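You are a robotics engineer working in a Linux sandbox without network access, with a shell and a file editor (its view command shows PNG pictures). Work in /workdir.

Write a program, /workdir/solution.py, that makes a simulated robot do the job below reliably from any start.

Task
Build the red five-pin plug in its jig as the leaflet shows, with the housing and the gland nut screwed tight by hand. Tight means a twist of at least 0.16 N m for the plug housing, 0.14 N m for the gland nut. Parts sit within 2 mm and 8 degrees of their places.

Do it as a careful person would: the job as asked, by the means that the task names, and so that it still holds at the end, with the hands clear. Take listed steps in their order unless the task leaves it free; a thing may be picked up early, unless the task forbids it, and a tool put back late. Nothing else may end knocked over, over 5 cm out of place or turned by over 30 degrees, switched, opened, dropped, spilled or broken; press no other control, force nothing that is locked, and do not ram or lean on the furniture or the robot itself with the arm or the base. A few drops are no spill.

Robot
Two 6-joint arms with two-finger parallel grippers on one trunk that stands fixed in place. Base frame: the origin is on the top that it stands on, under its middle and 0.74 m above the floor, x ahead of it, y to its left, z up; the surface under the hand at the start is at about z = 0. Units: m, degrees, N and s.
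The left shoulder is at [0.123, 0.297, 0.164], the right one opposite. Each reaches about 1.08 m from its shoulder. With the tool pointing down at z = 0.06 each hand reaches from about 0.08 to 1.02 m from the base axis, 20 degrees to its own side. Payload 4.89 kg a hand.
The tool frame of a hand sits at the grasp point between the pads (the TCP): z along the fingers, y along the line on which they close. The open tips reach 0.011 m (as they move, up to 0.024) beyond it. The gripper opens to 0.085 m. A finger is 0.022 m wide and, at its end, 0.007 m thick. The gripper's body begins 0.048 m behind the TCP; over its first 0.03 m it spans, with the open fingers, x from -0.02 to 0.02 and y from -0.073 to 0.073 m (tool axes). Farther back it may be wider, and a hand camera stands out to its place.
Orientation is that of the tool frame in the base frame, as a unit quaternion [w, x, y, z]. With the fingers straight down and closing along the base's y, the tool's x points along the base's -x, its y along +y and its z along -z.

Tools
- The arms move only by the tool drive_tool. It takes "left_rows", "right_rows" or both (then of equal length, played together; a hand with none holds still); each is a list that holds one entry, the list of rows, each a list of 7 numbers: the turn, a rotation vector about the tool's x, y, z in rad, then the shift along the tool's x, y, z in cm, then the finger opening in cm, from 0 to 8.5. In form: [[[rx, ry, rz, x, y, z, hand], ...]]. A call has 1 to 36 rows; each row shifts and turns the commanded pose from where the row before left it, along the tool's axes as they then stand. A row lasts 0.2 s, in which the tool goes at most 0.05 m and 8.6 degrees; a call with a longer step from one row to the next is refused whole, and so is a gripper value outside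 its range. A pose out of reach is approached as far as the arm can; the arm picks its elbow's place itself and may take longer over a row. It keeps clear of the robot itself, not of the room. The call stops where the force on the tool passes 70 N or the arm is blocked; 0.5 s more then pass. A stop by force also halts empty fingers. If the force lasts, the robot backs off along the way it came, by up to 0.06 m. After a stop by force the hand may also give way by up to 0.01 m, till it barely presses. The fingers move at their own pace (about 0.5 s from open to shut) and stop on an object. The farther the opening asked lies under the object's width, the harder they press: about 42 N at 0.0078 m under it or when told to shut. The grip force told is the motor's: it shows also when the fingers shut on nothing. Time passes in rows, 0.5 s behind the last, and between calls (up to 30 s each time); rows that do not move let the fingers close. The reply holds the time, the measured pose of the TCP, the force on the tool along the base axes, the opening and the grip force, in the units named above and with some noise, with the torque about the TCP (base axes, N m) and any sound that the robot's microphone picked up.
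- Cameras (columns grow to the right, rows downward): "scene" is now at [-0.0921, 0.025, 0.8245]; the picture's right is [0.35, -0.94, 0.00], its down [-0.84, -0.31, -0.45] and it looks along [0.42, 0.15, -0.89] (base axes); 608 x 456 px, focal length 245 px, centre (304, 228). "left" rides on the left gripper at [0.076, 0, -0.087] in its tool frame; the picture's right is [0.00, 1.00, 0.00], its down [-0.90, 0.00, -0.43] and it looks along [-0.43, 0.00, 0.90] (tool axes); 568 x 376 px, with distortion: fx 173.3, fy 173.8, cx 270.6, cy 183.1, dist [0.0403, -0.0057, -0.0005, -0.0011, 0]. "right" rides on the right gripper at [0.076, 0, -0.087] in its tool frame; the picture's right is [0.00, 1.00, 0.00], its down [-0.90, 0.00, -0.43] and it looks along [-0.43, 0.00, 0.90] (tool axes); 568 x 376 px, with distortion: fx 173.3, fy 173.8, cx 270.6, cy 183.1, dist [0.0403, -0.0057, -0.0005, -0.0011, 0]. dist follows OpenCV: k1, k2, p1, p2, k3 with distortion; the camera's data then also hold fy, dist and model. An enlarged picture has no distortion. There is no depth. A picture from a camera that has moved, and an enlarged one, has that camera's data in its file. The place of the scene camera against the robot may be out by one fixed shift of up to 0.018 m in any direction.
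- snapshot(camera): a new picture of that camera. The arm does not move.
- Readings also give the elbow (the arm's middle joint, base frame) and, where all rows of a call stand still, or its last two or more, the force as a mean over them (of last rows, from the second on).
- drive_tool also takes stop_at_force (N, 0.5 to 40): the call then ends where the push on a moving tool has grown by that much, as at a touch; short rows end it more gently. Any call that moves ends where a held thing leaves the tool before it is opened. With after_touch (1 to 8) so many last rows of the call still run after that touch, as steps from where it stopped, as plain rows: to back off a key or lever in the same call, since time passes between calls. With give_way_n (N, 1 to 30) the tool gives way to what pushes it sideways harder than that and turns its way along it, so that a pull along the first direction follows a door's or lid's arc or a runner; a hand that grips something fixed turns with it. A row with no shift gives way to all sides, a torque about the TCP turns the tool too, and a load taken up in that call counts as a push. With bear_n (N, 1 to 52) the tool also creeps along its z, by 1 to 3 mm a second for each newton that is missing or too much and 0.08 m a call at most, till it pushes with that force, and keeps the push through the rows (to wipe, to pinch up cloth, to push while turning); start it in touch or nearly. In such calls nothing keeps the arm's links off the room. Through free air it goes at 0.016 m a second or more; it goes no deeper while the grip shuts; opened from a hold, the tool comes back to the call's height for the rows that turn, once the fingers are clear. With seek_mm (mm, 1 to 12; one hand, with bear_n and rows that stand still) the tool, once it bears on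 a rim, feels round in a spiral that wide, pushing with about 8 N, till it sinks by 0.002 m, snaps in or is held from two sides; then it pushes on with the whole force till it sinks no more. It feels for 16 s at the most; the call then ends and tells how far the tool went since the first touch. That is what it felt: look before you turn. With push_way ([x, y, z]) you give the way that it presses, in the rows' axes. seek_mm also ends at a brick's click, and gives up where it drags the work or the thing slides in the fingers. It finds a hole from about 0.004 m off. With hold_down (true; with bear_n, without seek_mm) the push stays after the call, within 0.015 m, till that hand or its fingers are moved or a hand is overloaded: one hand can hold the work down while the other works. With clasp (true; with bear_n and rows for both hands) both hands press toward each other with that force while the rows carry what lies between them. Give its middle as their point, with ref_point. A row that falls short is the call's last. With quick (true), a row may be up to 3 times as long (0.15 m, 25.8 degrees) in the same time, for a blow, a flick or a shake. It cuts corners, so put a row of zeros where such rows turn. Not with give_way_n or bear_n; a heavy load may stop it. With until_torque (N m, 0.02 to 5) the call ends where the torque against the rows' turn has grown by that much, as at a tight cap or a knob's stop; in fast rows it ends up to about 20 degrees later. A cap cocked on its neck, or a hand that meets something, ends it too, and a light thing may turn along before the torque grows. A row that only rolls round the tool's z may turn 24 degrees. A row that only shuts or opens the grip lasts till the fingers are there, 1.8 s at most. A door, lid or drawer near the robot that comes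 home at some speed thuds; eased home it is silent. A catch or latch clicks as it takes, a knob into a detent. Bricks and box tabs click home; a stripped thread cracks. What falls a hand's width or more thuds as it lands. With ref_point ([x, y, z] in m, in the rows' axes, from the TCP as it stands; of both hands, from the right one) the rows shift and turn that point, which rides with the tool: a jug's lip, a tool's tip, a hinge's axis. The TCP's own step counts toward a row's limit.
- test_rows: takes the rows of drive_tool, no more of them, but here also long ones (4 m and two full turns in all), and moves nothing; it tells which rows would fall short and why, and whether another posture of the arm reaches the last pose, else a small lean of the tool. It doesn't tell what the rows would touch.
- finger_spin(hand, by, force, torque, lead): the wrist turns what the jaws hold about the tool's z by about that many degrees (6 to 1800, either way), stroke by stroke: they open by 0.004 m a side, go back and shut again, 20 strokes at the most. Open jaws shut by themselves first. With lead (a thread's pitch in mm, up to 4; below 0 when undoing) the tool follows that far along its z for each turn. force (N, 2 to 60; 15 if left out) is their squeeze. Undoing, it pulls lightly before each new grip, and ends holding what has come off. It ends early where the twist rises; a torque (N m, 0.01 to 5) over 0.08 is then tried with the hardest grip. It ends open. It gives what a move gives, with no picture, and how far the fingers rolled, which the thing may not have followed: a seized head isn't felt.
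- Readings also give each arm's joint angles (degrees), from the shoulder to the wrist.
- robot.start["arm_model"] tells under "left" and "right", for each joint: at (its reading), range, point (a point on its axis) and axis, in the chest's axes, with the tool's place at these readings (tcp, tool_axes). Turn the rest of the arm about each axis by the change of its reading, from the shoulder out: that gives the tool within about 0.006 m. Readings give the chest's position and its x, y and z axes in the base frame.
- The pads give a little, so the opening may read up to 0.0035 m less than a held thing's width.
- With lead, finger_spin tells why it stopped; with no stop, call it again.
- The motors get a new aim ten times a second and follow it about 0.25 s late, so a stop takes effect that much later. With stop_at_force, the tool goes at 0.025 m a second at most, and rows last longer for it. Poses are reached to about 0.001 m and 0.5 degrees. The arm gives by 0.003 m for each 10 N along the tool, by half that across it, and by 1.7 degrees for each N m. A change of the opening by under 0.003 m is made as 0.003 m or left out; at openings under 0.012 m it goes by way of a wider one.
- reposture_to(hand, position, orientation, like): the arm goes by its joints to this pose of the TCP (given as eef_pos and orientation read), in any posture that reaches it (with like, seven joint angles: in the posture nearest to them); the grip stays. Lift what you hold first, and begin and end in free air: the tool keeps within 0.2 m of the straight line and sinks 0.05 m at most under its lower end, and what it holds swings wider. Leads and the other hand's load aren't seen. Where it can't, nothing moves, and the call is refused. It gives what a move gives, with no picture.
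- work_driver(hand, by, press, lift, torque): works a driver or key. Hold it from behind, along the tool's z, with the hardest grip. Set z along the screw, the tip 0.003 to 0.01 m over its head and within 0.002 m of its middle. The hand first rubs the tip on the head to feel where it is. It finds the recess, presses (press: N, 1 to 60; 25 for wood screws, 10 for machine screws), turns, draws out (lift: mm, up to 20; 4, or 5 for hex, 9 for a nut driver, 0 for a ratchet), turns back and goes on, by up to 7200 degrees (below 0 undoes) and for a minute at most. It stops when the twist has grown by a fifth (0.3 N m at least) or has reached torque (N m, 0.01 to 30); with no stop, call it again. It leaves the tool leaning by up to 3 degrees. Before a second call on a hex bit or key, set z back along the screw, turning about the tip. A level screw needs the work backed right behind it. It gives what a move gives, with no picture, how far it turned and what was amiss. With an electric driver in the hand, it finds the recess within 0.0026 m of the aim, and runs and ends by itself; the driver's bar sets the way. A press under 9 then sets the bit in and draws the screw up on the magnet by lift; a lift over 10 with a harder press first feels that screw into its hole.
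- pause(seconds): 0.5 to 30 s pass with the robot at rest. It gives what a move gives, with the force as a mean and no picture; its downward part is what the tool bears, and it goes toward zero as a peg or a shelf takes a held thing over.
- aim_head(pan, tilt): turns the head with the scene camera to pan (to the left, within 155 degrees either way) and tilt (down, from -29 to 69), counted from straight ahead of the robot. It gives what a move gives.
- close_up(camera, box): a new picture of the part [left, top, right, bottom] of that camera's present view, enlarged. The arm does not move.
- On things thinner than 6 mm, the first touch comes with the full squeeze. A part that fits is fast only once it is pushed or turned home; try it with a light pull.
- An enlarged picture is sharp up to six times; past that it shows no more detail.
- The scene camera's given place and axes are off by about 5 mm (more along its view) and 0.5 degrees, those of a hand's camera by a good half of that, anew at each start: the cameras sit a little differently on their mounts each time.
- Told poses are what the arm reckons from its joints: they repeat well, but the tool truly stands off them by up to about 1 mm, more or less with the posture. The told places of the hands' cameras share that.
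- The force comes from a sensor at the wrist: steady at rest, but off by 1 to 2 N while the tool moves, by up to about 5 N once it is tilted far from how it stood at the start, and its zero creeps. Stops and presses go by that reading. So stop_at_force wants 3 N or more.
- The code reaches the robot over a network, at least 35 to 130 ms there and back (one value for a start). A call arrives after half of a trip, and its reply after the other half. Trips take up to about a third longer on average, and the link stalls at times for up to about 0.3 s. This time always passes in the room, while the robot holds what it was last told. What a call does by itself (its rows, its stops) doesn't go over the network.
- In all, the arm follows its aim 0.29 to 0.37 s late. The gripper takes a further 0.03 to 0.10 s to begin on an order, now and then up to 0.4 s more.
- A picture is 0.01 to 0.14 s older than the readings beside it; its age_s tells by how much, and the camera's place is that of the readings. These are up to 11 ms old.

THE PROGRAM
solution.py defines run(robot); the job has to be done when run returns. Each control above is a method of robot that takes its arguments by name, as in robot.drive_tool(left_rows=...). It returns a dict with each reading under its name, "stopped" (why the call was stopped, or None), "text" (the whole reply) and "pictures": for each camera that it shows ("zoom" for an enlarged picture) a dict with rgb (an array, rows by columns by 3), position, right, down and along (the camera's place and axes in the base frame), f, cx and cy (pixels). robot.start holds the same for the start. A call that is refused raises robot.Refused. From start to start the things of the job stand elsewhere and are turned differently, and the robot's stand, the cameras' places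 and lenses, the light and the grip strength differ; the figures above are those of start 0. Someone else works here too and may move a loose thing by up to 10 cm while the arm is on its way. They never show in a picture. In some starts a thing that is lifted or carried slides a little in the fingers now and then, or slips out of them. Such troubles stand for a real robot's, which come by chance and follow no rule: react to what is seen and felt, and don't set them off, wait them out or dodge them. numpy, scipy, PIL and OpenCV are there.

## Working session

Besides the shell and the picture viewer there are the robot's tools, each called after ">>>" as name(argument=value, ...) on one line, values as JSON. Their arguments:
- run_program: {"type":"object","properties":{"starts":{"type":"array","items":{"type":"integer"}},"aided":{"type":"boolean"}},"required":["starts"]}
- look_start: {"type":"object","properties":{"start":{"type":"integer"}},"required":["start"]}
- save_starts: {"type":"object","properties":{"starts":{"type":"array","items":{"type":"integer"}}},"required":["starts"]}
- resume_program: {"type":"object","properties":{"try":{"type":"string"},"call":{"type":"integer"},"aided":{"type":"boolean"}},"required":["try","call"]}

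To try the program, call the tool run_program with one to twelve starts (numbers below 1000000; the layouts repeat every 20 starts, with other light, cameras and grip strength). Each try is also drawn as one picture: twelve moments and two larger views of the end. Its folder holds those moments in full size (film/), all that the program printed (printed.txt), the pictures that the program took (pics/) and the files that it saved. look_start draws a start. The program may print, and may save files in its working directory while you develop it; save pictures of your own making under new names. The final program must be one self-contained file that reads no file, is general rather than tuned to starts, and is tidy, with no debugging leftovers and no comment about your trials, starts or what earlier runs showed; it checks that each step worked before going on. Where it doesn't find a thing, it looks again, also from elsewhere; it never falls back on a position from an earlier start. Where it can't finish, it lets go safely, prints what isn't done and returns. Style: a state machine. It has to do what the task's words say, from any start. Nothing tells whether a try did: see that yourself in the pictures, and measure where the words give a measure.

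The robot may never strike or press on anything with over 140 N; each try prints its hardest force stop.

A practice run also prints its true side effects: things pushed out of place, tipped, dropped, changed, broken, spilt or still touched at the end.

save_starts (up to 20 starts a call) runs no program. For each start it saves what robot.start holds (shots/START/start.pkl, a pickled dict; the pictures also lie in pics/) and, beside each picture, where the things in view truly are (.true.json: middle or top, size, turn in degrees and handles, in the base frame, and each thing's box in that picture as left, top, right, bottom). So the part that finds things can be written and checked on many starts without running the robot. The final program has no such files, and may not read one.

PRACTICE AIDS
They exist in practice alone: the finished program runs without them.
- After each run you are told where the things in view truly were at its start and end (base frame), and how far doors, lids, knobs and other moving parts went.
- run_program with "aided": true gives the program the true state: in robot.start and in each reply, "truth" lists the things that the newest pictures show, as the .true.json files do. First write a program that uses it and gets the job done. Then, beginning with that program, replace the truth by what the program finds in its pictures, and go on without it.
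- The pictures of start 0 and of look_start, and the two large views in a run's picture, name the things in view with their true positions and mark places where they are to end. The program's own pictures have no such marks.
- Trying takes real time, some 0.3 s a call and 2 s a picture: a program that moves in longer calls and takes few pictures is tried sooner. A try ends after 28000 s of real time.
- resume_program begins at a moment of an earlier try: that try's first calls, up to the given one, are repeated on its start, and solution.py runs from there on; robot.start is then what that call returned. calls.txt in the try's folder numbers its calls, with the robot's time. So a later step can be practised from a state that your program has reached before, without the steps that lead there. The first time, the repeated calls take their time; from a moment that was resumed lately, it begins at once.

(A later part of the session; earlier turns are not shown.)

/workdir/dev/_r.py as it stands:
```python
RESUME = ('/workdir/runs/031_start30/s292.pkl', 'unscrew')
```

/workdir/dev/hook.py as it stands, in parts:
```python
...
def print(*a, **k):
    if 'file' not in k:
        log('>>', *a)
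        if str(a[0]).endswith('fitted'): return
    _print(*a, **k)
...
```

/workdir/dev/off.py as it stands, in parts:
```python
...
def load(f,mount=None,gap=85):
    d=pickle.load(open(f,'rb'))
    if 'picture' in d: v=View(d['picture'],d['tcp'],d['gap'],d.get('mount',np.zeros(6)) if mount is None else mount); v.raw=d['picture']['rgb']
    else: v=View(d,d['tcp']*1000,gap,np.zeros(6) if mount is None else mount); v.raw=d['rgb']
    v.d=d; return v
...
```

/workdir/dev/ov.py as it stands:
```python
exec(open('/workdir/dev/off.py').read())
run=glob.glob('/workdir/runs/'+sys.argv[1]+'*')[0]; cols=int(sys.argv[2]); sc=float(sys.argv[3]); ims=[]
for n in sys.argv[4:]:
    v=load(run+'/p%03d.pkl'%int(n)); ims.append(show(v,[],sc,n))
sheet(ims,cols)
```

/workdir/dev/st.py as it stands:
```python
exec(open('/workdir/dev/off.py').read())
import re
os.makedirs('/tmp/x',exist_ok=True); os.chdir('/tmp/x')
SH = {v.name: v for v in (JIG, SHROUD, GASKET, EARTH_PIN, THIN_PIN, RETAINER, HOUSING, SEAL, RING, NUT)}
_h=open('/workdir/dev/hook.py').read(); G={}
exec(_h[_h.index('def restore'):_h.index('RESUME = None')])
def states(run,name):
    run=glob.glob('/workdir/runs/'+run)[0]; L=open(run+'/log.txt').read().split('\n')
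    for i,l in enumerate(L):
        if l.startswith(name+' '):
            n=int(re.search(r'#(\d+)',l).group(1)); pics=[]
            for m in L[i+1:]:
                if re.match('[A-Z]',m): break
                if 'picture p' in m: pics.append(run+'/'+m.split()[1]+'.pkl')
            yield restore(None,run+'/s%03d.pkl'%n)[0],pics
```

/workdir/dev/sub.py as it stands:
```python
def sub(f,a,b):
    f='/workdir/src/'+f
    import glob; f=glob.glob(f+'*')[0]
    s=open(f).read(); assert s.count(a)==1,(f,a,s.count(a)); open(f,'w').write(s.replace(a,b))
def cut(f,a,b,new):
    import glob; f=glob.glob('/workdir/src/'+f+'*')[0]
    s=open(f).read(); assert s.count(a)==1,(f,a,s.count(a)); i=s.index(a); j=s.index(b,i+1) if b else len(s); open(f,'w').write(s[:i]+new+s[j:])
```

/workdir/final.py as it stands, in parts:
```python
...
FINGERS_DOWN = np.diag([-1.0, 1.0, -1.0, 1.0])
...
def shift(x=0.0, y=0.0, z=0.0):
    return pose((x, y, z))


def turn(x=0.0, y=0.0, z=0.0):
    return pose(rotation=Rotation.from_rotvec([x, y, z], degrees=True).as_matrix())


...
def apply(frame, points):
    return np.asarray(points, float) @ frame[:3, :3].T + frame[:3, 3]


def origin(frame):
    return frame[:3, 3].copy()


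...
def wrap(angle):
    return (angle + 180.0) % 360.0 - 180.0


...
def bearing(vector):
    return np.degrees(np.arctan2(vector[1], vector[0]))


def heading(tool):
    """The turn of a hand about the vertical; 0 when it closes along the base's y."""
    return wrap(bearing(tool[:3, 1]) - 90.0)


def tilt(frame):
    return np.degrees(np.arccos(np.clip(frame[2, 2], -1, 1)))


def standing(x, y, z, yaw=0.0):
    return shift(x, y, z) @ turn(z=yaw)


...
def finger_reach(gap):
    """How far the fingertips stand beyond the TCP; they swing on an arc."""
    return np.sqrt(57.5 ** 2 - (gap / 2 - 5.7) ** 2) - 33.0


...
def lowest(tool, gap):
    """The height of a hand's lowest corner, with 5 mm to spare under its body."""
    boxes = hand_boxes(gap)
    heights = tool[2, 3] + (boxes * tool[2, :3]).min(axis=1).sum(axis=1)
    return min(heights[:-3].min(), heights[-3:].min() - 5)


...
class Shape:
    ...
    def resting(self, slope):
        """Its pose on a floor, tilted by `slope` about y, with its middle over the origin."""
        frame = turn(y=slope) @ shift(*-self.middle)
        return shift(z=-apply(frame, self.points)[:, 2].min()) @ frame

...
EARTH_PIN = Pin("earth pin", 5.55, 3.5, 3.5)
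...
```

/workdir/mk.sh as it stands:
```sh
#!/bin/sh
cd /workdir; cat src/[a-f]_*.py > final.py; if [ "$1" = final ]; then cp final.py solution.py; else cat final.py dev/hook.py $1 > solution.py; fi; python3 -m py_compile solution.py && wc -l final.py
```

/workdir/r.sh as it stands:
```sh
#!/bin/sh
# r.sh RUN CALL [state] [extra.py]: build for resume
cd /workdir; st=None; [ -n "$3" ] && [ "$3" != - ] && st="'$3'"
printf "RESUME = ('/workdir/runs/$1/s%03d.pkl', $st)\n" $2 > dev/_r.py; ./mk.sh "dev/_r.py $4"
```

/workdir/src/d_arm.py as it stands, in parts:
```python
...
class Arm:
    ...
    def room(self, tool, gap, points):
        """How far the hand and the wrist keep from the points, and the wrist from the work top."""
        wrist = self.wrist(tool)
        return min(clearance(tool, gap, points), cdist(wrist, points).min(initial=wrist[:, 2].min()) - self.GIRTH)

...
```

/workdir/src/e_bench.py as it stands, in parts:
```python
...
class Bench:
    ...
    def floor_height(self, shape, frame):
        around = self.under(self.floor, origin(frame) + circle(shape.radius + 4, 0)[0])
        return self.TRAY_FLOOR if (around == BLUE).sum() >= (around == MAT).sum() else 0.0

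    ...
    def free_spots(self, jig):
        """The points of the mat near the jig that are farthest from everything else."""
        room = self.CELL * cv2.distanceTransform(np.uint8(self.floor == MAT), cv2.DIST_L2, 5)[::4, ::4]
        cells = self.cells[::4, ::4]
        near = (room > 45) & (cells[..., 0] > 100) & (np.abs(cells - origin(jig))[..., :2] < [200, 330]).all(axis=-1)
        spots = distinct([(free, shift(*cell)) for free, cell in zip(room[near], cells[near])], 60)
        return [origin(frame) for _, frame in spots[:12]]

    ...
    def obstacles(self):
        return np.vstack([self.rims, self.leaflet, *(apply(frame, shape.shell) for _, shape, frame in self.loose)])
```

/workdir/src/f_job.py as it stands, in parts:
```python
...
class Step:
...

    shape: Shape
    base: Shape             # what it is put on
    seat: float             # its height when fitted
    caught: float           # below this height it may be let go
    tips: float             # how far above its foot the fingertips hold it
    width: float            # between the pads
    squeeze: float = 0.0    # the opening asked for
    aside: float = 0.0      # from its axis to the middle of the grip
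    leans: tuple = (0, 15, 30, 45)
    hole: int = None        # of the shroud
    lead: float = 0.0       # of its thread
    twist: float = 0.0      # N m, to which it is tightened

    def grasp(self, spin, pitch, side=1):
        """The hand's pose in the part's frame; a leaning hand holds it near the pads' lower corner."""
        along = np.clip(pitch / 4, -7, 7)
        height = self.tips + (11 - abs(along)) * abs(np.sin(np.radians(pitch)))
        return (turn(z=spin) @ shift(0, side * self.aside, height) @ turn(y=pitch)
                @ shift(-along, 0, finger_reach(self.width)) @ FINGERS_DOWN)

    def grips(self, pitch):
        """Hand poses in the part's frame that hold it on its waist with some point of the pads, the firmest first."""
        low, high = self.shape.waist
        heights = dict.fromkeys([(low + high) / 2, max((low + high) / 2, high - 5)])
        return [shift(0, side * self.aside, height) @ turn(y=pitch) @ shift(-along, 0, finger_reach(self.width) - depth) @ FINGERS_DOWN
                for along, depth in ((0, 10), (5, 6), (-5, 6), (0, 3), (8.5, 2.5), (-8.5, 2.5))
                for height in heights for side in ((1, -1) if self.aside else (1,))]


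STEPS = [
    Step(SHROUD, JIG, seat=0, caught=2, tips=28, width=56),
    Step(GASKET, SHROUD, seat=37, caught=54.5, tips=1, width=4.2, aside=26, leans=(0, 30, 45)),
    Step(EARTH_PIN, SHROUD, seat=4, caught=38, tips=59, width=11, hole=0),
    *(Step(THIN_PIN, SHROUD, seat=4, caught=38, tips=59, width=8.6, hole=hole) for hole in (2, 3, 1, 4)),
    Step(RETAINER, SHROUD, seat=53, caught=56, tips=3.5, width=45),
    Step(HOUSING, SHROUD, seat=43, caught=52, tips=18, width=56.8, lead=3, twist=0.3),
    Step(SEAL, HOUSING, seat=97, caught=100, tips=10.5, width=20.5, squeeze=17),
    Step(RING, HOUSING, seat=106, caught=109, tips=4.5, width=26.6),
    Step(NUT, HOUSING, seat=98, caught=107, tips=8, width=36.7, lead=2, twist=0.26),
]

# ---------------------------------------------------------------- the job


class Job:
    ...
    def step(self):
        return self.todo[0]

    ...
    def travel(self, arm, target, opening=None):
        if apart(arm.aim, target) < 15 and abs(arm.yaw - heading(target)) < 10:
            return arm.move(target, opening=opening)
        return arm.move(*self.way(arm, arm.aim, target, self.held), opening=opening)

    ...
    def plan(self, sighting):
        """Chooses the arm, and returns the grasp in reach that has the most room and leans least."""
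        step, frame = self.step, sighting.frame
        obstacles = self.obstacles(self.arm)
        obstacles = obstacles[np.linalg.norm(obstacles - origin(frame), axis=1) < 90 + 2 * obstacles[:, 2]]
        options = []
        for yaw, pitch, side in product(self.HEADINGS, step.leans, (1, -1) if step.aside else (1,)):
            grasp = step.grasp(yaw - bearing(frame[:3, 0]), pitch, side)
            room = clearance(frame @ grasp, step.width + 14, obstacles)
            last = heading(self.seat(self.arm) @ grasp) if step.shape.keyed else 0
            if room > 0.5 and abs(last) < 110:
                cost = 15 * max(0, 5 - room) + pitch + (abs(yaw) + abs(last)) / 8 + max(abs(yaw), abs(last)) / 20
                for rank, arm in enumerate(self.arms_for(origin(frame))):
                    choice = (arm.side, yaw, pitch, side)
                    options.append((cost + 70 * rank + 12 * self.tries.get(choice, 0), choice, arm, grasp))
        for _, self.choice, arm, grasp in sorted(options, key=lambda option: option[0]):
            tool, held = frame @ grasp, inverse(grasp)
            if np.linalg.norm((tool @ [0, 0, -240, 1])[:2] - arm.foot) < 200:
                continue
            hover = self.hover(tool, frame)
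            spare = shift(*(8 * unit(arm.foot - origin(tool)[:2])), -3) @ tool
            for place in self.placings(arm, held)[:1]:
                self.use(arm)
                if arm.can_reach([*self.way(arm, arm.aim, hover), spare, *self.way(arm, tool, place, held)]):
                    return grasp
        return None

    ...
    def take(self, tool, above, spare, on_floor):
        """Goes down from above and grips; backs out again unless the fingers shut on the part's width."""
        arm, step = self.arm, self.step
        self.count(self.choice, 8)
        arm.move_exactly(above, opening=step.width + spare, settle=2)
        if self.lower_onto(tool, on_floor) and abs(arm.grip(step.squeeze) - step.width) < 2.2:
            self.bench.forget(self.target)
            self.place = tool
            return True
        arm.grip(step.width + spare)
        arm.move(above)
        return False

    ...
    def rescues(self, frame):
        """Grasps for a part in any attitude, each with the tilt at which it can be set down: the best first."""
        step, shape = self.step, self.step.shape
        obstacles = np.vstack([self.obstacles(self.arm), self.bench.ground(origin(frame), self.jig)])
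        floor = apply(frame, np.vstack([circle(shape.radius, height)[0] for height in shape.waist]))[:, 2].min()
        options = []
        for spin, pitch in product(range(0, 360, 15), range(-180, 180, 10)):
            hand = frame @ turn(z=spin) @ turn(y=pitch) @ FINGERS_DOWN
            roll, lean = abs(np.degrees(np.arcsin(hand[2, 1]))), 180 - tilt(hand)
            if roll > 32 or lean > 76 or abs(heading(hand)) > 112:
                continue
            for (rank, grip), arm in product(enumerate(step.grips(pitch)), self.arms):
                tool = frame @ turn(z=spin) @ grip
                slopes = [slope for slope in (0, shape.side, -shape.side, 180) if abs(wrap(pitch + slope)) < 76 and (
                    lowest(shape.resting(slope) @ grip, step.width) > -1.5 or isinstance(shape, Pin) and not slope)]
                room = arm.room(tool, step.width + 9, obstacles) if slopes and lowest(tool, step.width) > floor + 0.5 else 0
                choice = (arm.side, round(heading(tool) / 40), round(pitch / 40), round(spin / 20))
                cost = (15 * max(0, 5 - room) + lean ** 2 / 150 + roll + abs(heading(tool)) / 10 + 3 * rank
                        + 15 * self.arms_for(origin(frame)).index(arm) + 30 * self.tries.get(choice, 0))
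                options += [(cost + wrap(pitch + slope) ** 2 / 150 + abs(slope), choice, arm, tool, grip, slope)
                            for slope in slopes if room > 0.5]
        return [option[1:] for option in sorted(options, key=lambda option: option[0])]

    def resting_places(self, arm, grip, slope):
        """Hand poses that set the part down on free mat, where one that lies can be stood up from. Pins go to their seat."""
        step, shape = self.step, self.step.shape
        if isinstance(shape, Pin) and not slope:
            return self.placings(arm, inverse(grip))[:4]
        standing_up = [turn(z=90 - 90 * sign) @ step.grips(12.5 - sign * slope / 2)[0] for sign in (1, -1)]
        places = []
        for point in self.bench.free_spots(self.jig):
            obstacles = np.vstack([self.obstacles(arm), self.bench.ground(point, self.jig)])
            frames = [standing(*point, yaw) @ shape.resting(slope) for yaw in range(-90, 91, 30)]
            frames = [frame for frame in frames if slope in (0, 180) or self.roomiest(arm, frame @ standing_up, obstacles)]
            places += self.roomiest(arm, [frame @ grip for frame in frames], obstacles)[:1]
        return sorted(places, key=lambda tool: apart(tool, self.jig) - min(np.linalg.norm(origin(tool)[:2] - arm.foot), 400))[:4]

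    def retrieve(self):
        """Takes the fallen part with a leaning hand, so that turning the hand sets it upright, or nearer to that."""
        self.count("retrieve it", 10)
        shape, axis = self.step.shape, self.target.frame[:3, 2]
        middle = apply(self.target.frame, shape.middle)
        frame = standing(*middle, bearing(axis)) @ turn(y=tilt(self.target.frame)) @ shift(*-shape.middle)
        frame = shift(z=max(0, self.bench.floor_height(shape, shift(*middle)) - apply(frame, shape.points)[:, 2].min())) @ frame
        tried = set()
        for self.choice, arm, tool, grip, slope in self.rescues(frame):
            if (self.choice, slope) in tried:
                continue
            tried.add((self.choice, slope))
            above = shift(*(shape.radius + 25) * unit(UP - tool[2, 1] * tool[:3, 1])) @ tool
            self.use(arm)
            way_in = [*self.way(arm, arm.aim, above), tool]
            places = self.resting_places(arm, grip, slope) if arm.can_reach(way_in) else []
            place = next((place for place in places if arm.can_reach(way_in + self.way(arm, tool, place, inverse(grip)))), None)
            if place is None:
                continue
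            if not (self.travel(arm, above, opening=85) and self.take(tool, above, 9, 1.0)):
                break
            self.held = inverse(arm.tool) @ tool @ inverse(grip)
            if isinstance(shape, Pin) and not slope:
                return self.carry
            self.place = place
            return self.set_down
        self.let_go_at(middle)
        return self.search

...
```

```bash
cd /workdir; grep -n "^RETRIEVE\|fallen\|take \|FORCED" runs/034_start17/log.txt | head -30; echo; grep -n "^RETRIEVE\|fallen\|take \|FORCED" runs/034_start18/log.txt | head -30
```

```text
118:      take left [251.6 146.4  52. ] h 0 pitch 0 roll 0 shorts 0
125:FORCED drop
161:      fallen 2.06 [317.9  68.   29.2] tilt 102.9 toward -144
162:RETRIEVE [shroud] #82 real 492 cpu 116
165:      take right [317.1  67.4  46. ] h 36 pitch -33 roll 0 shorts 2
198:      take right [ 400.1 -295.6   48. ] h 30 pitch 0 roll 0 shorts 0
239:      take left [166.3 166.9  29.4] h 0 pitch 0 roll 0 shorts 0
251:FORCED drop
274:      fallen 2.26 [168.  142.8   6.4] tilt 1.2 toward 166
283:      take left [167.8 116.8  29.4] h 0 pitch 0 roll 0 shorts 0
333:      take right [  98.  -122.5   87.5] h -30 pitch 0 roll 0 shorts 0
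344:FORCED drop
380:      fallen 2.03 [97.3 29.5  4.6] tilt 86.8 toward 127
381:RETRIEVE [earth pin] #187 real 1199 cpu 261
411:      fallen 2.10 [97.5 29.5  4.4] tilt 86.8 toward 127
412:RETRIEVE [earth pin] #215 real 1436 cpu 316
443:      fallen 2.11 [97.3 29.6  4.2] tilt 86.9 toward 127
444:RETRIEVE [earth pin] #243 real 1642 cpu 372
478:      fallen 2.08 [97.3 29.6  4.9] tilt 87.0 toward 127
479:RETRIEVE [earth pin] #271 real 1864 cpu 430
509:      fallen 2.05 [97.2 29.6  4.4] tilt 86.6 toward 127
510:RETRIEVE [earth pin] #299 real 2085 cpu 487
541:      fallen 2.02 [97.3 29.5  4.7] tilt 86.5 toward 127
542:RETRIEVE [earth pin] #327 real 2258 cpu 543
578:      fallen 2.06 [97.2 29.6  4.5] tilt 86.6 toward 127
579:RETRIEVE [earth pin] #355 real 2422 cpu 600
609:      fallen 2.00 [97.4 29.6  4.7] tilt 87.0 toward 127
610:RETRIEVE [earth pin] #383 real 2611 cpu 656
641:      fallen 2.08 [97.3 29.5  4.8] tilt 86.4 toward 127
642:RETRIEVE [earth pin] #411 real 2755 cpu 711

119:      take left [342.9 149.2  52. ] h 0 pitch 0 roll 0 shorts 0
158:      take left [268.5 217.6  29.4] h 0 pitch 0 roll 0 shorts 0
235:      take right [ 171.9 -162.7   87.5] h 30 pitch 0 roll 0 shorts 0
242:FORCED drop
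275:      fallen 2.14 [196.9 -17.7   4.9] tilt 87.7 toward 66
276:RETRIEVE [earth pin] #131 real 579 cpu 128
279:      take right [206.2   3.3  27.4] h 66 pitch -2 roll 0 shorts 0
320:      fallen 2.12 [228.6  25.8   4.9] tilt 87.5 toward 64
321:RETRIEVE [earth pin] #156 real 813 cpu 186
341:      fallen 2.01 [228.4  25.9   5.3] tilt 88.0 toward 64
342:RETRIEVE [earth pin] #168 real 977 cpu 240
363:      fallen 2.07 [228.4  26.    4.6] tilt 87.1 toward 64
364:RETRIEVE [earth pin] #180 real 1177 cpu 294
381:      fallen 2.06 [228.5  25.9   5.2] tilt 87.7 toward 64
382:RETRIEVE [earth pin] #192 real 1352 cpu 345
402:      fallen 2.15 [228.5  26.    4.9] tilt 87.3 toward 64
403:RETRIEVE [earth pin] #204 real 1524 cpu 398
423:      fallen 2.09 [228.7  25.8   4.6] tilt 87.0 toward 64
424:RETRIEVE [earth pin] #216 real 1737 cpu 454
441:      fallen 2.21 [228.5  26.1   4.7] tilt 87.2 toward 64
442:RETRIEVE [earth pin] #228 real 1893 cpu 506
461:      fallen 1.98 [228.8  25.8   4.3] tilt 86.6 toward 65
462:RETRIEVE [earth pin] #240 real 2096 cpu 562
484:      fallen 2.16 [228.5  26.    4.4] tilt 87.3 toward 64
485:RETRIEVE [earth pin] #252 real 2239 cpu 616
502:      fallen 2.03 [228.8  25.8   4.2] tilt 86.7 toward 64
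503:RETRIEVE [earth pin] #264 real 2389 cpu 669
```

```bash
cd /workdir; sed -n 275,322p runs/034_start18/log.txt | grep -v "miss" | cut -c1-170; sed -n 360,383p runs/034_start17/log.txt | grep -v miss | cut -c1-150; grep -m1 "mount" runs/034_start17/log.txt;  grep -m1 "mount" runs/034_start18/log.txt
```

```text
      fallen 2.14 [196.9 -17.7   4.9] tilt 87.7 toward 66
RETRIEVE [earth pin] #131 real 579 cpu 128
   #134 289s drive r [206.5   3.9  58.1] gap 85.1 F [0.6, 0.1, 0.1] Tz 0.02  
      take right [206.2   3.3  27.4] h 66 pitch -2 roll 0 shorts 0
   #135 290s drive r [206.1   3.2  57.9] gap 20.5 F [0.4, -0.2, 0.2] Tz 0.01  
   #136 292s drive r [206.2   3.2  57.8] gap 20.5 F [0.2, -0.2, 0.0] Tz 0.02  
   #137 294s drive r [206.4   3.3  33.6] gap 20.5 F [0.3, -0.8, 0.4] Tz 0.03  
   #138 295s drive r [205.9   3.5  26.9] gap 20.5 F [0.4, 0.1, 0.3] Tz 0.0  
   #139 296s drive r [205.8   3.6  27. ] gap 10.8 F [0.3, 0.1, 0.4] Tz 0.0  
SET_DOWN [earth pin] #139 real 617 cpu 131
      place [430.   -3.1  27.3] h -90 pitch -2 roll 0 part tilt 88
   #140 298s drive r [242.2   2.1 111.8] gap 0.0 F [-0.2, -0.2, 0.3] Tz 0.01 stopped in row 7 (right hand): the held thing left the tool; the commanded pose is now the me
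LOST [earth pin] #140 real 620 cpu 131
>> earth pin: slipped out of the fingers
INSPECT [earth pin] #140 real 620 cpu 131
   #141 300s drive r [287.8   0.3 127.8] gap 85.1 F [-0.1, 0.0, 0.1] Tz 0.0  
   picture p033 at [287.5   0.1  62.8]
      on seat [-1.   1.1  0.4] tilt 0.7 high -117 support 0.18
   #143 303s drive r [287.7   0.4 127.8] gap 85.1 F [0.1, -0.2, 0.0] Tz 0.01  
   picture p034 at [287.5   0.1  62.8]
      on seat [ 1.1 -0.1  0.5] tilt 0.2 high 74 support 0.16
SEARCH [earth pin] #144 real 629 cpu 132
   #146 309s drive r [311.5  43.  340.4] gap 85.1 F [0.0, -0.6, 0.0] Tz 0.0  
   picture p035 at [287.5   0.1   0. ]
      TRUE thick earth pin [228.  26.   5.] yaw 128.0 tilt 87 [-0.003, 0.013]
      seen retainer 1.92 [ 411.4 -166.4    4. ] yaw 159.6 tilt 0.0
      leads [[228.0, 24.0, 8.0]]
SEARCH [earth pin] #147 real 668 cpu 143
EXAMINE [earth pin] #147 real 669 cpu 143
   #149 322s drive r [228.   23.4 115.2] gap 85.1 F [0.5, -0.3, 0.5] Tz 0.02  
   picture p036 at [228.1  23.8   7.6]
   #152 326s drive r [328.7  23.6 115.1] gap 85.1 F [0.1, -0.5, -0.5] Tz 0.01  
   picture p037 at [228.1  23.8   7.6]
   #155 329s drive r [228.3  24.4 114.9] gap 85.1 F [0.8, -0.2, -0.2] Tz 0.0  
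   picture p038 at [228.1  23.8   7.6]
      fallen 2.12 [228.6  25.8   4.9] tilt 87.5 toward 64
RETRIEVE [earth pin] #156 real 813 cpu 186
SEARCH [earth pin] #156 real 816 cpu 188
      TRUE thick earth pin [97. 30.  5.] yaw 50.0 tilt 87 [-0.003, 0.013]
      seen housing 2.30 [242.  231.9   4. ] yaw 0.0 tilt 0.0
      seen retainer 1.91 [ 255.  -147.5    4. ] yaw -175.4 tilt 0.0
      seen cable seal 2.12 [ 260.2 -212.2    4. ] yaw 0.0 tilt 0.0
      seen thin pin 2.19 [ 115.1 -179.2    4. ] yaw 0.0 tilt 0.0
      seen thin pin 2.09 [ 106.4 -150.6    4. ] yaw 0.0 tilt 0.0
      seen thin pin 2.05 [ 88.8 -93.3   4. ] yaw 0.0 tilt 0.0
      seen earth pin 1.52 [ 246.7 -217.9    4. ] yaw 0.0 tilt 0.0
      leads [[97.0, 30.0, 8.0]]
SEARCH [earth pin] #178 real 1058 cpu 219
EXAMINE [earth pin] #178 real 1058 cpu 219
   #180 476s drive r [ 96.   30.1 115. ] gap 84.8 F [-0.4, -0.9, -0.1] Tz 0.02  ['hardest press of base, trunk or arm so far: 49 N']
   picture p040 at [97.  30.4  7.6]
   #183 480s drive r [196.8  30.5 114.9] gap 84.8 F [-1.0, -0.9, -1.0] Tz 0.01  ['hardest press of base, trunk or arm so far: 49 N']
   picture p041 at [97.  30.4  7.6]
   #186 483s drive r [ 97.3  30.3 114.8] gap 84.8 F [0.1, -0.3, -0.8] Tz 0.01  ['hardest press of base, trunk or arm so far: 49 N']
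   picture p042 at [97.  30.4  7.6]
      fallen 2.03 [97.3 29.5  4.6] tilt 86.8 toward 127
RETRIEVE [earth pin] #187 real 1199 cpu 261
   #190 519s drive r [ 340.  -379.6  330.8] gap 84.8 F [-0.7, -0.1, -1.0] Tz 0.01  ['hardest press of base, trunk or arm so far: 49 N']
      mount [-2.31, 0.87, 3.21, 0.25, 0.4, -0.26] [200.2  -0.1  11.6] yaw 179.9 tilt 0.0 misfit 0.11
      mount [-0.23, -1.94, 0.73, 0.37, 0.33, 0.07] [300.3   0.1  11.9] yaw 180.0 tilt 0.0 misfit 0.12
```

```bash
cd /workdir; cat > dev/t26.py <<'E'
exec(open('/workdir/dev/st.py').read())
def hd(t): return '%s h%.0f p%.0f r%.0f' % (origin(t).round().astype(int), heading(t), np.degrees(np.arcsin(t[2, 0])), np.degrees(np.arcsin(t[2, 1])))
for run,k in (('034_start17',0),('034_start18',1)):
    j=[j for j,p in states(run,'RETRIEVE') if j.step.shape is EARTH_PIN][k]; sh=j.step.shape
    middle=apply(j.target.frame,sh.middle); axis=j.target.frame[:3,2]
    frame = standing(*middle, bearing(axis)) @ turn(y=tilt(j.target.frame)) @ shift(*-sh.middle)
    frame = shift(z=max(0, j.bench.floor_height(sh, shift(*middle)) - apply(frame, sh.points)[:, 2].min())) @ frame
    t=time.time(); R=j.rescues(frame); print(run,len(R),time.time()-t, 'head',apply(frame,[0,0,60]),'jig',origin(j.jig))
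    print(np.array(j.bench.free_spots(j.jig)).round().tolist())
    for k,(choice,arm,tool,grip,slope) in enumerate(R[:6]):
        P=j.resting_places(arm,grip,slope); print('  ',arm.side,hd(tool),slope,'room %.1f'%arm.room(tool,j.step.width+9,j.obstacles(arm)),[hd(p) for p in P])
E
python3 dev/t26.py; python3 dev/ov.py 034_start17 2 1 41 40; cp v.png v1.png; python3 dev/ov.py 034_start18 2 1 35 37; python3 -c "
import cv2,numpy as np
a,b=cv2.imread('/workdir/v1.png'),cv2.imread('/workdir/v.png'); w=min(a.shape[1],b.shape[1]); cv2.imwrite('/workdir/v.png',np.vstack([a[:,:w],b[:,:w]]))"
```

```text
034_start17 64 1.6694931983947754 head [81.29 50.6   6.72] jig [200.08   0.03  11.62]
[[140.0, -290.0, 0.0], [350.0, 330.0, 0.0], [400.0, -220.0, 0.0], [300.0, -40.0, 0.0], [310.0, 20.0, 0.0], [140.0, 330.0, 0.0]]
   right [79 54 29] h-53 p-37 r0 0 room 17.2 ['[198  19  81] h60 p50 r0', '[198 -19  81] h-60 p50 r0', '[192 -21  81] h-75 p50 r0', '[192  22  81] h75 p50 r0']
   right [77 56 29] h-53 p-37 r0 0 room 18.9 ['[198  19  84] h60 p50 r0', '[198 -19  84] h-60 p50 r0', '[192 -21  84] h-75 p50 r0', '[192  22  84] h75 p50 r0']
   right [81 50 30] h-53 p-27 r0 0 room 19.1 ['[198 -20  77] h-60 p60 r0', '[193 -22  77] h-75 p60 r0', '[193  23  77] h75 p60 r0', '[187  23  77] h90 p60 r0']
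   right [79 53 30] h-53 p-27 r0 0 room 20.5 ['[198 -20  80] h-60 p60 r0', '[193 -22  80] h-75 p60 r0', '[193  23  80] h75 p60 r0', '[187  23  80] h90 p60 r0']
   right [84 47 30] h-53 p-17 r0 0 room 21.3 ['[198 -20  72] h-60 p70 r0', '[187  24  72] h90 p70 r0', '[187 -23  72] h-90 p70 r0', '[181  23  72] h105 p70 r0']
   right [82 50 30] h-53 p-17 r0 0 room 22.3 ['[198 -20  76] h-60 p70 r0', '[193 -23  76] h-75 p70 r0', '[187  24  76] h90 p70 r0', '[187 -23  76] h-90 p70 r0']
034_start18 0 1.6374928951263428 head [240.14  49.65   6.06] jig [300.3    0.17  11.49]
[[160.0, 70.0, 0.0], [220.0, -300.0, 0.0], [490.0, 330.0, 0.0], [170.0, 0.0, 0.0], [500.0, -310.0, 0.0], [180.0, 320.0, 0.0], [430.0, 30.0, 0.0], [250.0, -240.0, 0.0], [430.0, -40.0, 0.0], [160.0, 260.0, 0.0], [280.0, -180.0, 0.0], [300.0, -120.0, 0.0]]
```

View /workdir/v.png

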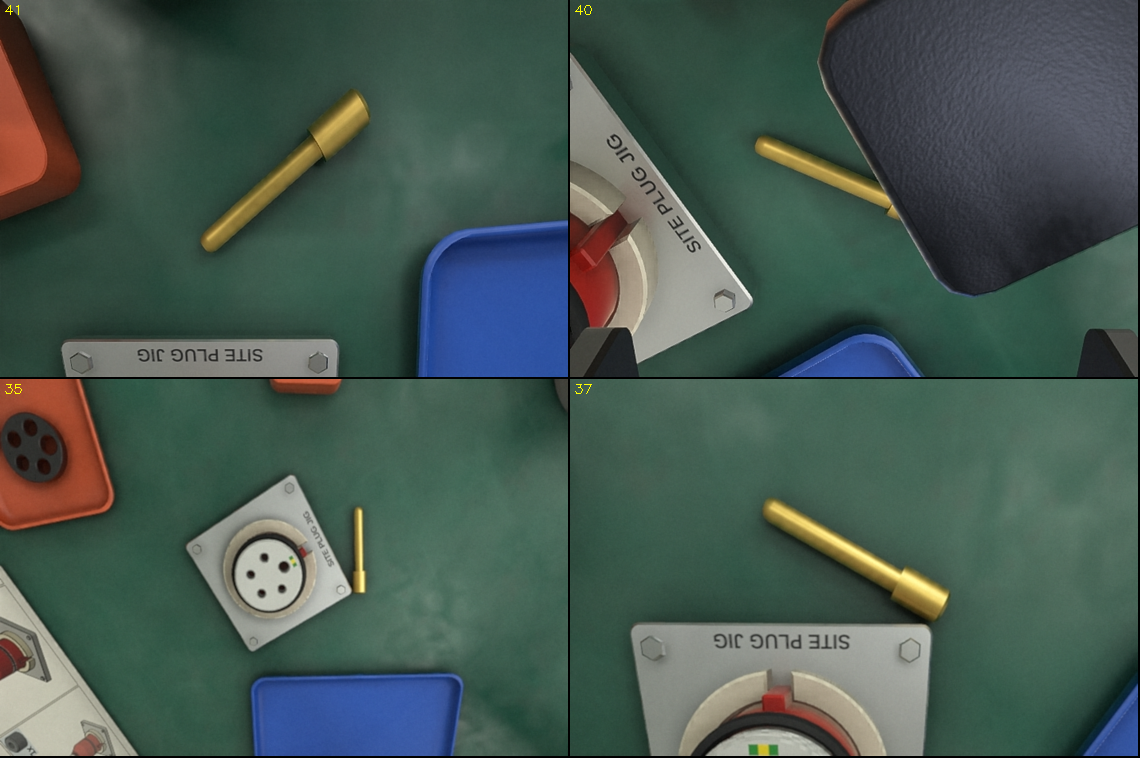

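```bash
cd /workdir; grep -n "hardest press" runs/034_start17/log.txt | head -3 | cut -c1-250; ls shots | head -30 | tr '\n' ' '; python3 - <<'E'
import json,glob
for s in range(20):
    fs=glob.glob(f'/workdir/shots/{s}/pics/*scene*.true.json')
    if not fs: continue
    d=json.load(open(fs[0])); d=d if isinstance(d,list) else d.get('things',d)
    if s in(0,17): print([ (t['name']) for t in d])
    print(s,[(t['name'][:12],[round(1000*c) for c in t.get('centre',t.get('top',[0]*3))],[round(1000*c) for c in t.get('size',[])]) for t in d if any(k in t['name'] for k in ('screwd','tower','tier','jig'))])
E
```

```text
156:   #79 184s drive r [437.7  71.3 382.5] gap 85.2 F [-0.4, -0.4, -0.3] Tz -0.04 stopped in row 18 (right hand): the arm was blocked (forearm on something outside); the commanded pose is now the measured one ['the right forearm leant on something, 
158:   #81 190s drive r [315.5  44.8 124.4] gap 85.2 F [-0.1, -0.5, 0.6] Tz 0.03  ['the right forearm leant on something, up to 10 N', 'hardest press of base, trunk or arm so far: 49 N']
163:   #87 227s drive r [316.6  67.1  98.9] gap 85.2 F [0.1, -0.3, 0.4] Tz 0.06  ['hardest press of base, trunk or arm so far: 49 N']
0 1 10 11 12 13 14 15 16 17 18 19 2 3 4 5 6 7 8 9 ['plug shroud', 'pin retainer', 'gasket', 'cable seal', 'clamp ring', 'plug housing', 'gland nut', 'five-pin plug leaflet', 'gland tray', 'housing tray']
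0 []
1 [('scorched tie', [380, -540, 21], [54, 54, 41]), ('socket tier', [380, -640, 21], [54, 54, 41]), ('tower lid', [275, -540, 7], [54, 54, 13]), ('charger tier', [275, -640, 15], [54, 54, 29]), ('tower leafle', [614, -780, 133], [420, 193, 265])]
2 [('tower leafle', [614, -780, 133], [420, 193, 265])]
3 []
4 [('scorched tie', [330, -440, 21], [54, 54, 41])]
5 []
6 [('scorched tie', [380, -540, 21], [54, 54, 41]), ('socket tier', [380, -640, 21], [54, 54, 41]), ('tower leafle', [614, -780, 133], [420, 193, 265])]
7 [('scorched tie', [380, -540, 21], [54, 54, 41]), ('socket tier', [380, -640, 21], [54, 54, 41]), ('tower lid', [275, -540, 7], [54, 54, 13]), ('tower leafle', [614, -780, 133], [420, 193, 265]), ('charger tier', [275, -640, 15], [54, 54, 29])]
8 [('scorched tie', [380, -540, 21], [54, 54, 41]), ('socket tier', [380, -640, 21], [54, 54, 41])]
9 [('scorched tie', [380, -540, 21], [54, 54, 41]), ('tower leafle', [614, -780, 133], [420, 193, 265])]
10 [('scorched tie', [380, -540, 21], [54, 54, 41]), ('tower lid', [275, -540, 7], [54, 54, 13]), ('socket tier', [380, -640, 21], [54, 54, 41]), ('charger tier', [275, -640, 15], [54, 54, 29])]
11 [('tower leafle', [564, -780, 133], [420, 193, 265])]
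12 []
13 [('scorched tie', [330, -540, 21], [54, 54, 41]), ('socket tier', [330, -640, 21], [54, 54, 41]), ('tower lid', [225, -540, 7], [54, 54, 13]), ('charger tier', [225, -640, 15], [54, 54, 29]), ('tower leafle', [564, -780, 133], [420, 193, 265])]
14 [('scorched tie', [380, -540, 21], [54, 54, 41]), ('tower lid', [275, -540, 7], [54, 54, 13]), ('socket tier', [380, -640, 21], [54, 54, 41]), ('charger tier', [275, -640, 15], [54, 54, 29])]
15 [('scorched tie', [280, -590, 21], [54, 54, 41]), ('tower leafle', [514, -830, 133], [420, 193, 265]), ('socket tier', [280, -690, 21], [54, 54, 41]), ('tower lid', [175, -590, 7], [54, 54, 13]), ('charger tier', [175, -690, 15], [54, 54, 29])]
16 [('scorched tie', [380, -540, 21], [54, 54, 41])]
['plug shroud', 'pin retainer', 'gasket', 'cable seal', 'clamp ring', 'plug housing', 'gland nut', 'five-pin plug leaflet', 'scorched tier']
17 [('scorched tie', [280, -540, 21], [54, 54, 41])]
18 [('scorched tie', [380, -540, 21], [54, 54, 41]), ('socket tier', [380, -640, 21], [54, 54, 41]), ('tower lid', [275, -540, 7], [54, 54, 13]), ('charger tier', [275, -640, 15], [54, 54, 29]), ('tower leafle', [614, -780, 133], [420, 193, 265]), ('tower foot', [305, -780, 70], [120, 120, 140])]
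19 [('scorched tie', [380, -540, 21], [54, 54, 41]), ('tower lid', [275, -540, 7], [54, 54, 13]), ('socket tier', [380, -640, 21], [54, 54, 41]), ('charger tier', [275, -640, 15], [54, 54, 29])]
```

```bash
cd /workdir; cat runs/03[34]*/log.txt runs/02*/log.txt | grep TRUE | grep -v "pin \|plug\|gasket\|seal\|ring\|nut\|tier\|tower" | sed 's/ *TRUE //' | awk '{n=$0; sub(/ \[.*/,"",n); c[n]++; if(c[n]<=6) print}' | sort | cut -c1-120 | head -60; grep "TRUE" runs/034_start17/log.txt | grep -i "screwd\|holder\|tray" | sort -u | cut -c1-120; python3 dev/ov.py 034_start17 3 0.7 1 8 9 16 17 39
```

```text
core parts holder [140. 800.   5.] yaw -90.0 tilt 0 [0.0, 0.01]
core screw [168. 886.  15.] yaw -90.0 tilt 0 [0.004, 0.025]
divider [212. 746.  12.] yaw -90.0 tilt 0 [0.004, 0.02]
electric cross screwdriver [239. 720. 159.] yaw -90.0 tilt 0 [0.092, 0.226]
electric cross screwdriver [239. 720. 159.] yaw -90.0 tilt 0 [0.092, 0.226]
electric cross screwdriver [239. 720. 159.] yaw -90.0 tilt 0 [0.092, 0.226]
electric cross screwdriver [239. 770. 159.] yaw -90.0 tilt 0 [0.092, 0.226]
electric cross screwdriver [339. 770. 159.] yaw -90.0 tilt 0 [0.092, 0.226]
electric cross screwdriver [339. 770. 159.] yaw -90.0 tilt 0 [0.092, 0.226]
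electric cross screwdriver shaft [340. 920.  55.] yaw None tilt None None
gland tray [ 259. -203.    7.] yaw -85.0 tilt 0 [0.0, 0.014]
gland tray [ 264. -269.    7.] yaw -95.0 tilt 0 [0.0, 0.014]
gland tray [ 371. -213.    7.] yaw -86.0 tilt 0 [0.0, 0.014]
gland tray [ 388. -182.    7.] yaw -82.0 tilt 0 [0.0, 0.014]
gland tray [ 392. -216.    7.] yaw -110.0 tilt 0 [0.0, 0.014]
gland tray [384. -89.   7.] yaw -78.0 tilt 0 [0.0, 0.014]
housing tray [170. 180.   7.] yaw -99.0 tilt 0 [0.0, 0.014]
housing tray [170. 181.   7.] yaw -99.0 tilt 0 [0.0, 0.014]
housing tray [170. 182.   7.] yaw -99.0 tilt 0 [0.0, 0.014]
housing tray [269. 245.   7.] yaw -92.0 tilt 0 [0.0, 0.014]
housing tray [270. 245.   7.] yaw -92.0 tilt 0 [0.0, 0.014]
housing tray [282. 401.   7.] yaw -99.0 tilt 0 [0.0, 0.014]
prong carrier [118. 813.  12.] yaw -90.0 tilt 0 [0.004, 0.02]
way bar (green end pushed in: it drives in; red: o [234. 720. 108.] yaw None tilt None None
way bar (green end pushed in: it drives in; red: o [234. 720. 108.] yaw None tilt None None
way bar (green end pushed in: it drives in; red: o [234. 720. 108.] yaw None tilt None None
way bar (green end pushed in: it drives in; red: o [334. 770. 108.] yaw None tilt None None
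way bar (green end pushed in: it drives in; red: o [334. 770. 108.] yaw None tilt None None
way bar (green end pushed in: it drives in; red: o [334. 920. 108.] yaw None tilt None None
      TRUE electric cross screwdriver [239. 770. 159.] yaw -90.0 tilt 0 [0.092, 0.226]
      TRUE gland tray [ 259. -203.    7.] yaw -85.0 tilt 0 [0.0, 0.014]
      TRUE housing tray [205. 186.   7.] yaw -86.0 tilt 0 [0.0, 0.014]
      TRUE pin holder [  98. -122.   14.] yaw -73.0 tilt 0 [0.0, 0.028]
```

View /workdir/v.png

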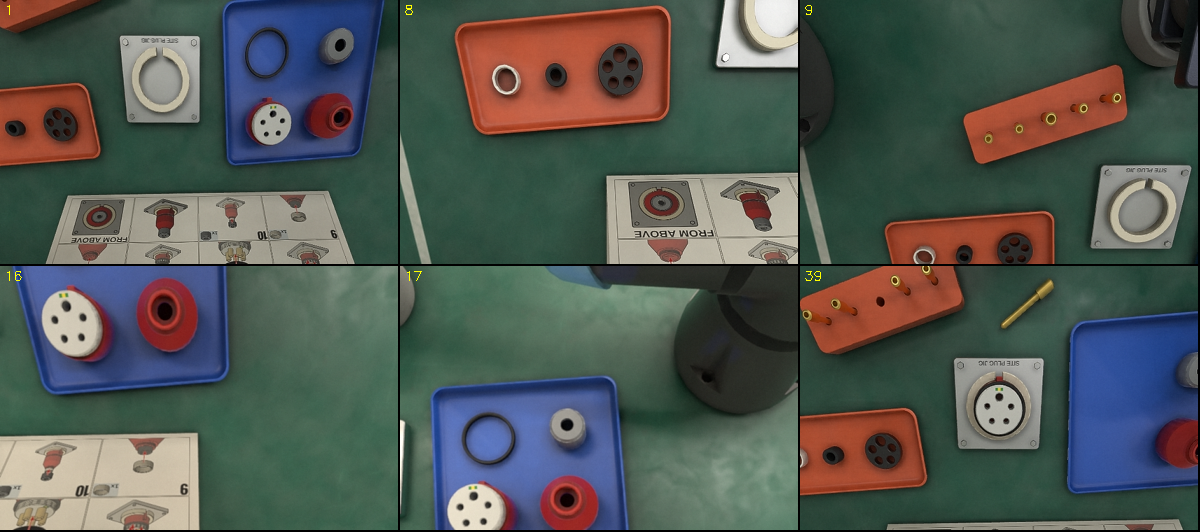

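```bash
cd /workdir; cp -r src /tmp/src_034b; python3 - <<'E'
exec(open('/workdir/dev/sub.py').read())
sub('f',"""    aside: float = 0.0      # from its axis to the middle of the grip
""","""    aside: float = 0.0      # from its axis to the middle of the grip
    lug: float = 0.0        # how much wider it is over its key
    neck: float = 0.0       # how much narrower it is at its shaft
""")
cut('f',"    def grips(self, pitch):","STEPS = [",'''    def grips(self, pitch):
        """Hand poses in the part's frame, each with the height at which the pads hold it: the firmest first."""
        low, high = self.shape.waist
        heights = dict.fromkeys([(low + high) / 2, max((low + high) / 2, high - 5)])
        pads = [(0, 10), (5, 6), (-5, 6), (0, 3), (8.5, 2.5), (-8.5, 2.5)]
        holds = [*product(pads, heights), *product([(0, 2)], (32, 12) if self.neck else ())]
        return [(shift(0, side * self.aside, height) @ turn(y=pitch)
                 @ shift(-along, 0, finger_reach(self.width) - depth) @ FINGERS_DOWN, height)
                for (along, depth), height in holds for side in ((1, -1) if self.aside else (1,))]

    def slopes(self, grip, height, pitch):
        """The tilts at which the part can be put down from a grip. A pin stands only in its hole, held by its head."""
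        shape = self.shape
        stands = () if self.neck else (0, 180)
        slopes = [slope for slope in (*stands, shape.side, -shape.side) if lowest(shape.resting(slope) @ grip, self.width) > -1.5]
        slopes += [0] if self.neck and height > shape.waist[0] else []
        return [slope for slope in slopes if abs(wrap(pitch + slope)) < 76]

    def fills(self, gap):
        """Whether fingers that stop at this gap have shut on the part."""
        return -2.2 - self.neck < gap - self.width < 2.2 + self.lug


''')
sub('f',"tips=28, width=56),","tips=28, width=56, lug=4.5),")
sub('f',"width=11, hole=0),","width=11, neck=4, hole=0),")
sub('f',"width=8.6, hole=hole)","width=8.6, neck=3.6, hole=hole)")
sub('f',"""            if room > 0.5 and abs(last) < 110:
""","""            on_lug = step.lug and abs(grasp[0, 1]) > 0.85
            if room > 0.5 and abs(last) < 110 and not on_lug:
""")
sub('f',"abs(arm.grip(step.squeeze) - step.width) < 2.2:","step.fills(arm.grip(step.squeeze)):")
cut('f',"            if roll > 32 or lean","                cost = (15",'''            if roll > 32 or lean > 76 or abs(heading(hand)) > 160:
                continue
            for (rank, (grip, height)), arm in product(enumerate(step.grips(pitch)), self.arms):
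                tool, slopes = frame @ turn(z=spin) @ grip, step.slopes(grip, height, pitch)
                room = arm.room(tool, step.width + 9, obstacles) if slopes and lowest(tool, step.width) > floor + 0.5 else 0
                choice = (arm.side, round(heading(tool) / 40), round(pitch / 40), round(spin / 20), height < shape.waist[0])
''')
sub('f',"+ roll + abs(heading(tool)) / 10 + 3 * rank","+ roll + heading(tool) ** 2 / 800 + 3 * rank")
sub('f',"step.grips(12.5 - sign * slope / 2)[0] for","step.grips(12.5 - sign * slope / 2)[0][0] for")
sub('f',"""            if not (self.travel(arm, above, opening=85) and self.take(tool, above, 9, 1.0)):
""","""            spare = 9 + 2 * min(self.step.lug, arm.room(tool, self.step.width + 9, self.obstacles(arm)))
            if not (self.travel(arm, above, opening=85) and self.take(tool, above, spare, 1.0)):
""")
E
sed -i 's/R\[:6\]/R[:3]+[r for r in R if r[0][-1]][:3]+[r for r in R if abs(heading(r[2]))>112][:2]/' dev/t26.py; python3 dev/t26.py
```

```text
034_start17 156 3.977444648742676 head [81.29 50.6   6.72] jig [200.08   0.03  11.62]
[[140.0, -290.0, 0.0], [350.0, 330.0, 0.0], [400.0, -220.0, 0.0], [300.0, -40.0, 0.0], [310.0, 20.0, 0.0], [140.0, 330.0, 0.0]]
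   right [79 54 29] h-53 p-37 r0 0 room 17.2 ['[198  19  81] h60 p50 r0', '[198 -19  81] h-60 p50 r0', '[192 -21  81] h-75 p50 r0', '[192  22  81] h75 p50 r0']
   right [77 56 29] h-53 p-37 r0 0 room 18.9 ['[198  19  84] h60 p50 r0', '[198 -19  84] h-60 p50 r0', '[192 -21  84] h-75 p50 r0', '[192  22  84] h75 p50 r0']
   right [81 50 30] h-53 p-27 r0 0 room 19.1 ['[198 -20  77] h-60 p60 r0', '[193 -22  77] h-75 p60 r0', '[193  23  77] h75 p60 r0', '[187  23  77] h90 p60 r0']
   right [99 27 28] h-53 p3 r0 -88 room 21.8 ['[ 142 -290   27] h0 p2 r0']
   right [97 30 28] h-53 p-7 r0 -88 room 23.6 ['[ 400 -222   27] h90 p-8 r0', '[ 138 -290   27] h0 p-8 r0']
   right [111  11  27] h-53 p3 r0 -88 room 6.8 ['[ 162 -290   27] h0 p2 r0']
   right [77 57 28] h127 p47 r0 0 room 15.8 ['[166   0  84] h-0 p-40 r0', '[167   5  84] h-15 p-40 r0', '[167  -5  84] h15 p-40 r0', '[169  10  84] h-30 p-40 r0']
   right [79 54 29] h127 p37 r0 0 room 17.2 ['[164   0  81] h-0 p-50 r0', '[165   6  81] h-15 p-50 r0', '[167  11  81] h-30 p-50 r0', '[171  16  81] h-45 p-50 r0']
034_start18 4 3.065835952758789 head [240.14  49.65   6.06] jig [300.3    0.17  11.49]
[[160.0, 70.0, 0.0], [220.0, -300.0, 0.0], [490.0, 330.0, 0.0], [170.0, 0.0, 0.0], [500.0, -310.0, 0.0], [180.0, 320.0, 0.0], [430.0, 30.0, 0.0], [250.0, -240.0, 0.0], [430.0, -40.0, 0.0], [160.0, 260.0, 0.0], [280.0, -180.0, 0.0], [300.0, -120.0, 0.0]]
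   right [219   6  26] h64 p-3 r0 88 room 5.1 ['[430   8  27] h90 p-2 r0', '[430 -18  27] h-90 p-2 r0', '[170 -22  27] h90 p-2 r0', '[160  92  27] h-90 p-2 r0']
   right [219   6  26] h-116 p3 r0 -88 room 5.1 ['[ 311 -101   27] h60 p2 r0', '[192   0  27] h0 p2 r0', '[430   8  27] h-90 p2 r0', '[430 -18  27] h90 p2 r0']
   left [219   6  26] h64 p-3 r0 88 room 5.1 ['[430   8  27] h90 p-2 r0', '[430 -18  27] h-90 p-2 r0', '[170 -22  27] h90 p-2 r0', '[ 250 -218   27] h-90 p-2 r0']
   right [219   6  26] h64 p-3 r0 88 room 5.1 ['[430   8  27] h90 p-2 r0', '[430 -18  27] h-90 p-2 r0', '[170 -22  27] h90 p-2 r0', '[160  92  27] h-90 p-2 r0']
   right [219   6  26] h-116 p3 r0 -88 room 5.1 ['[ 311 -101   27] h60 p2 r0', '[192   0  27] h0 p2 r0', '[430   8  27] h-90 p2 r0', '[430 -18  27] h90 p2 r0']
   left [219   6  26] h64 p-3 r0 88 room 5.1 ['[430   8  27] h90 p-2 r0', '[430 -18  27] h-90 p-2 r0', '[170 -22  27] h90 p-2 r0', '[ 250 -218   27] h-90 p-2 r0']
   right [219   6  26] h-116 p3 r0 -88 room 5.1 ['[ 311 -101   27] h60 p2 r0', '[192   0  27] h0 p2 r0', '[430   8  27] h-90 p2 r0', '[430 -18  27] h90 p2 r0']
   left [219   6  26] h-116 p3 r0 -88 room 5.1 ['[ 311 -101   27] h60 p2 r0', '[192   0  27] h0 p2 r0', '[430   8  27] h-90 p2 r0', '[430 -18  27] h90 p2 r0']
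```

```bash
cd /workdir; cat dev/stop1.py; grep -n "^RETRIEVE" runs/034_start15/log.txt | head -4; ./r.sh 034_start18 156 - dev/stop1.py
```

```text
_ns = Job.next_step
def _stop(self, p): _ns(self, p); return None
Job.next_step = _stop
159:RETRIEVE [shroud] #81 real 470 cpu 115
194:RETRIEVE [shroud] #103 real 823 cpu 211
230:RETRIEVE [shroud] #126 real 1081 cpu 305
262:RETRIEVE [shroud] #147 real 1395 cpu 397
1617 final.py
```

>>> resume_program(try="034_start18", call=156, aided=true)

```text
start 18: the program ran to its end; ended at 659 s after 97 calls; force stops 0; side effects: none; picture: runs/035_start18/film.png
truly, at the start (base frame, m): plug shroud middle [0.341, 0.15, 0.031], turned -119.0 degrees; pin retainer middle [0.411, -0.164, 0.01], turned -110.0 degrees; gasket middle [0.269, 0.191, 0.007], turned -119.0 degrees; cable seal middle [0.389, -0.225, 0.013], turned -110.0 degrees; clamp ring middle [0.371, -0.274, 0.01], turned -110.0 degrees; plug housing middle [0.381, 0.225, 0.036], turned -119.0 degrees; gland nut middle [0.311, 0.267, 0.017], turned -119.0 degrees; five-pin plug leaflet middle [0.601, -0.009, 0.133], turned -93.0 degrees; scorched tier middle [0.38, -0.54, 0.021], turned -90.0 degrees; socket tier middle [0.38, -0.64, 0.021], turned -90.0 degrees; tower lid middle [0.275, -0.54, 0.007], turned -90.0 degrees; gland tray middle [0.392, -0.216, 0.007], turned -110.0 degrees; charger tier middle [0.275, -0.64, 0.015], turned -90.0 degrees; tower leaflet middle [0.614, -0.78, 0.133], turned -90.0 degrees; housing tray middle [0.326, 0.207, 0.007], turned -119.0 degrees; tower foot middle [0.305, -0.78, 0.07], turned -90.0 degrees
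truly, at the end (base frame, m): plug shroud middle [0.298, 0.0, 0.039], turned -89.0 degrees; pin retainer middle [0.411, -0.164, 0.01], turned -110.0 degrees; gasket middle [0.3, 0.0, 0.052], turned -119.0 degrees; cable seal middle [0.389, -0.225, 0.013], turned -110.0 degrees; clamp ring middle [0.371, -0.274, 0.01], turned -110.0 degrees; thick earth pin middle [0.287, 0.0, 0.05], turned 90.0 degrees; thin pin middle [0.203, -0.112, 0.038], turned -122.0 degrees; thin pin middle [0.187, -0.137, 0.038], turned -122.0 degrees; thin pin middle [0.156, -0.188, 0.038], turned -122.0 degrees; thin pin middle [0.14, -0.214, 0.038], turned -122.0 degrees; plug housing middle [0.381, 0.225, 0.036], turned -119.0 degrees; gland nut middle [0.311, 0.267, 0.017], turned -119.0 degrees; pin holder middle [0.171, -0.163, 0.014], turned -122.0 degrees; housing tray middle [0.326, 0.207, 0.007], turned -119.0 degrees; gland tray middle [0.392, -0.216, 0.007], turned -110.0 degrees; five-pin plug leaflet middle [0.601, -0.009, 0.133], turned -93.0 degrees
earth pin: slipped out of the fingers
real 868 s, pictures 55
```

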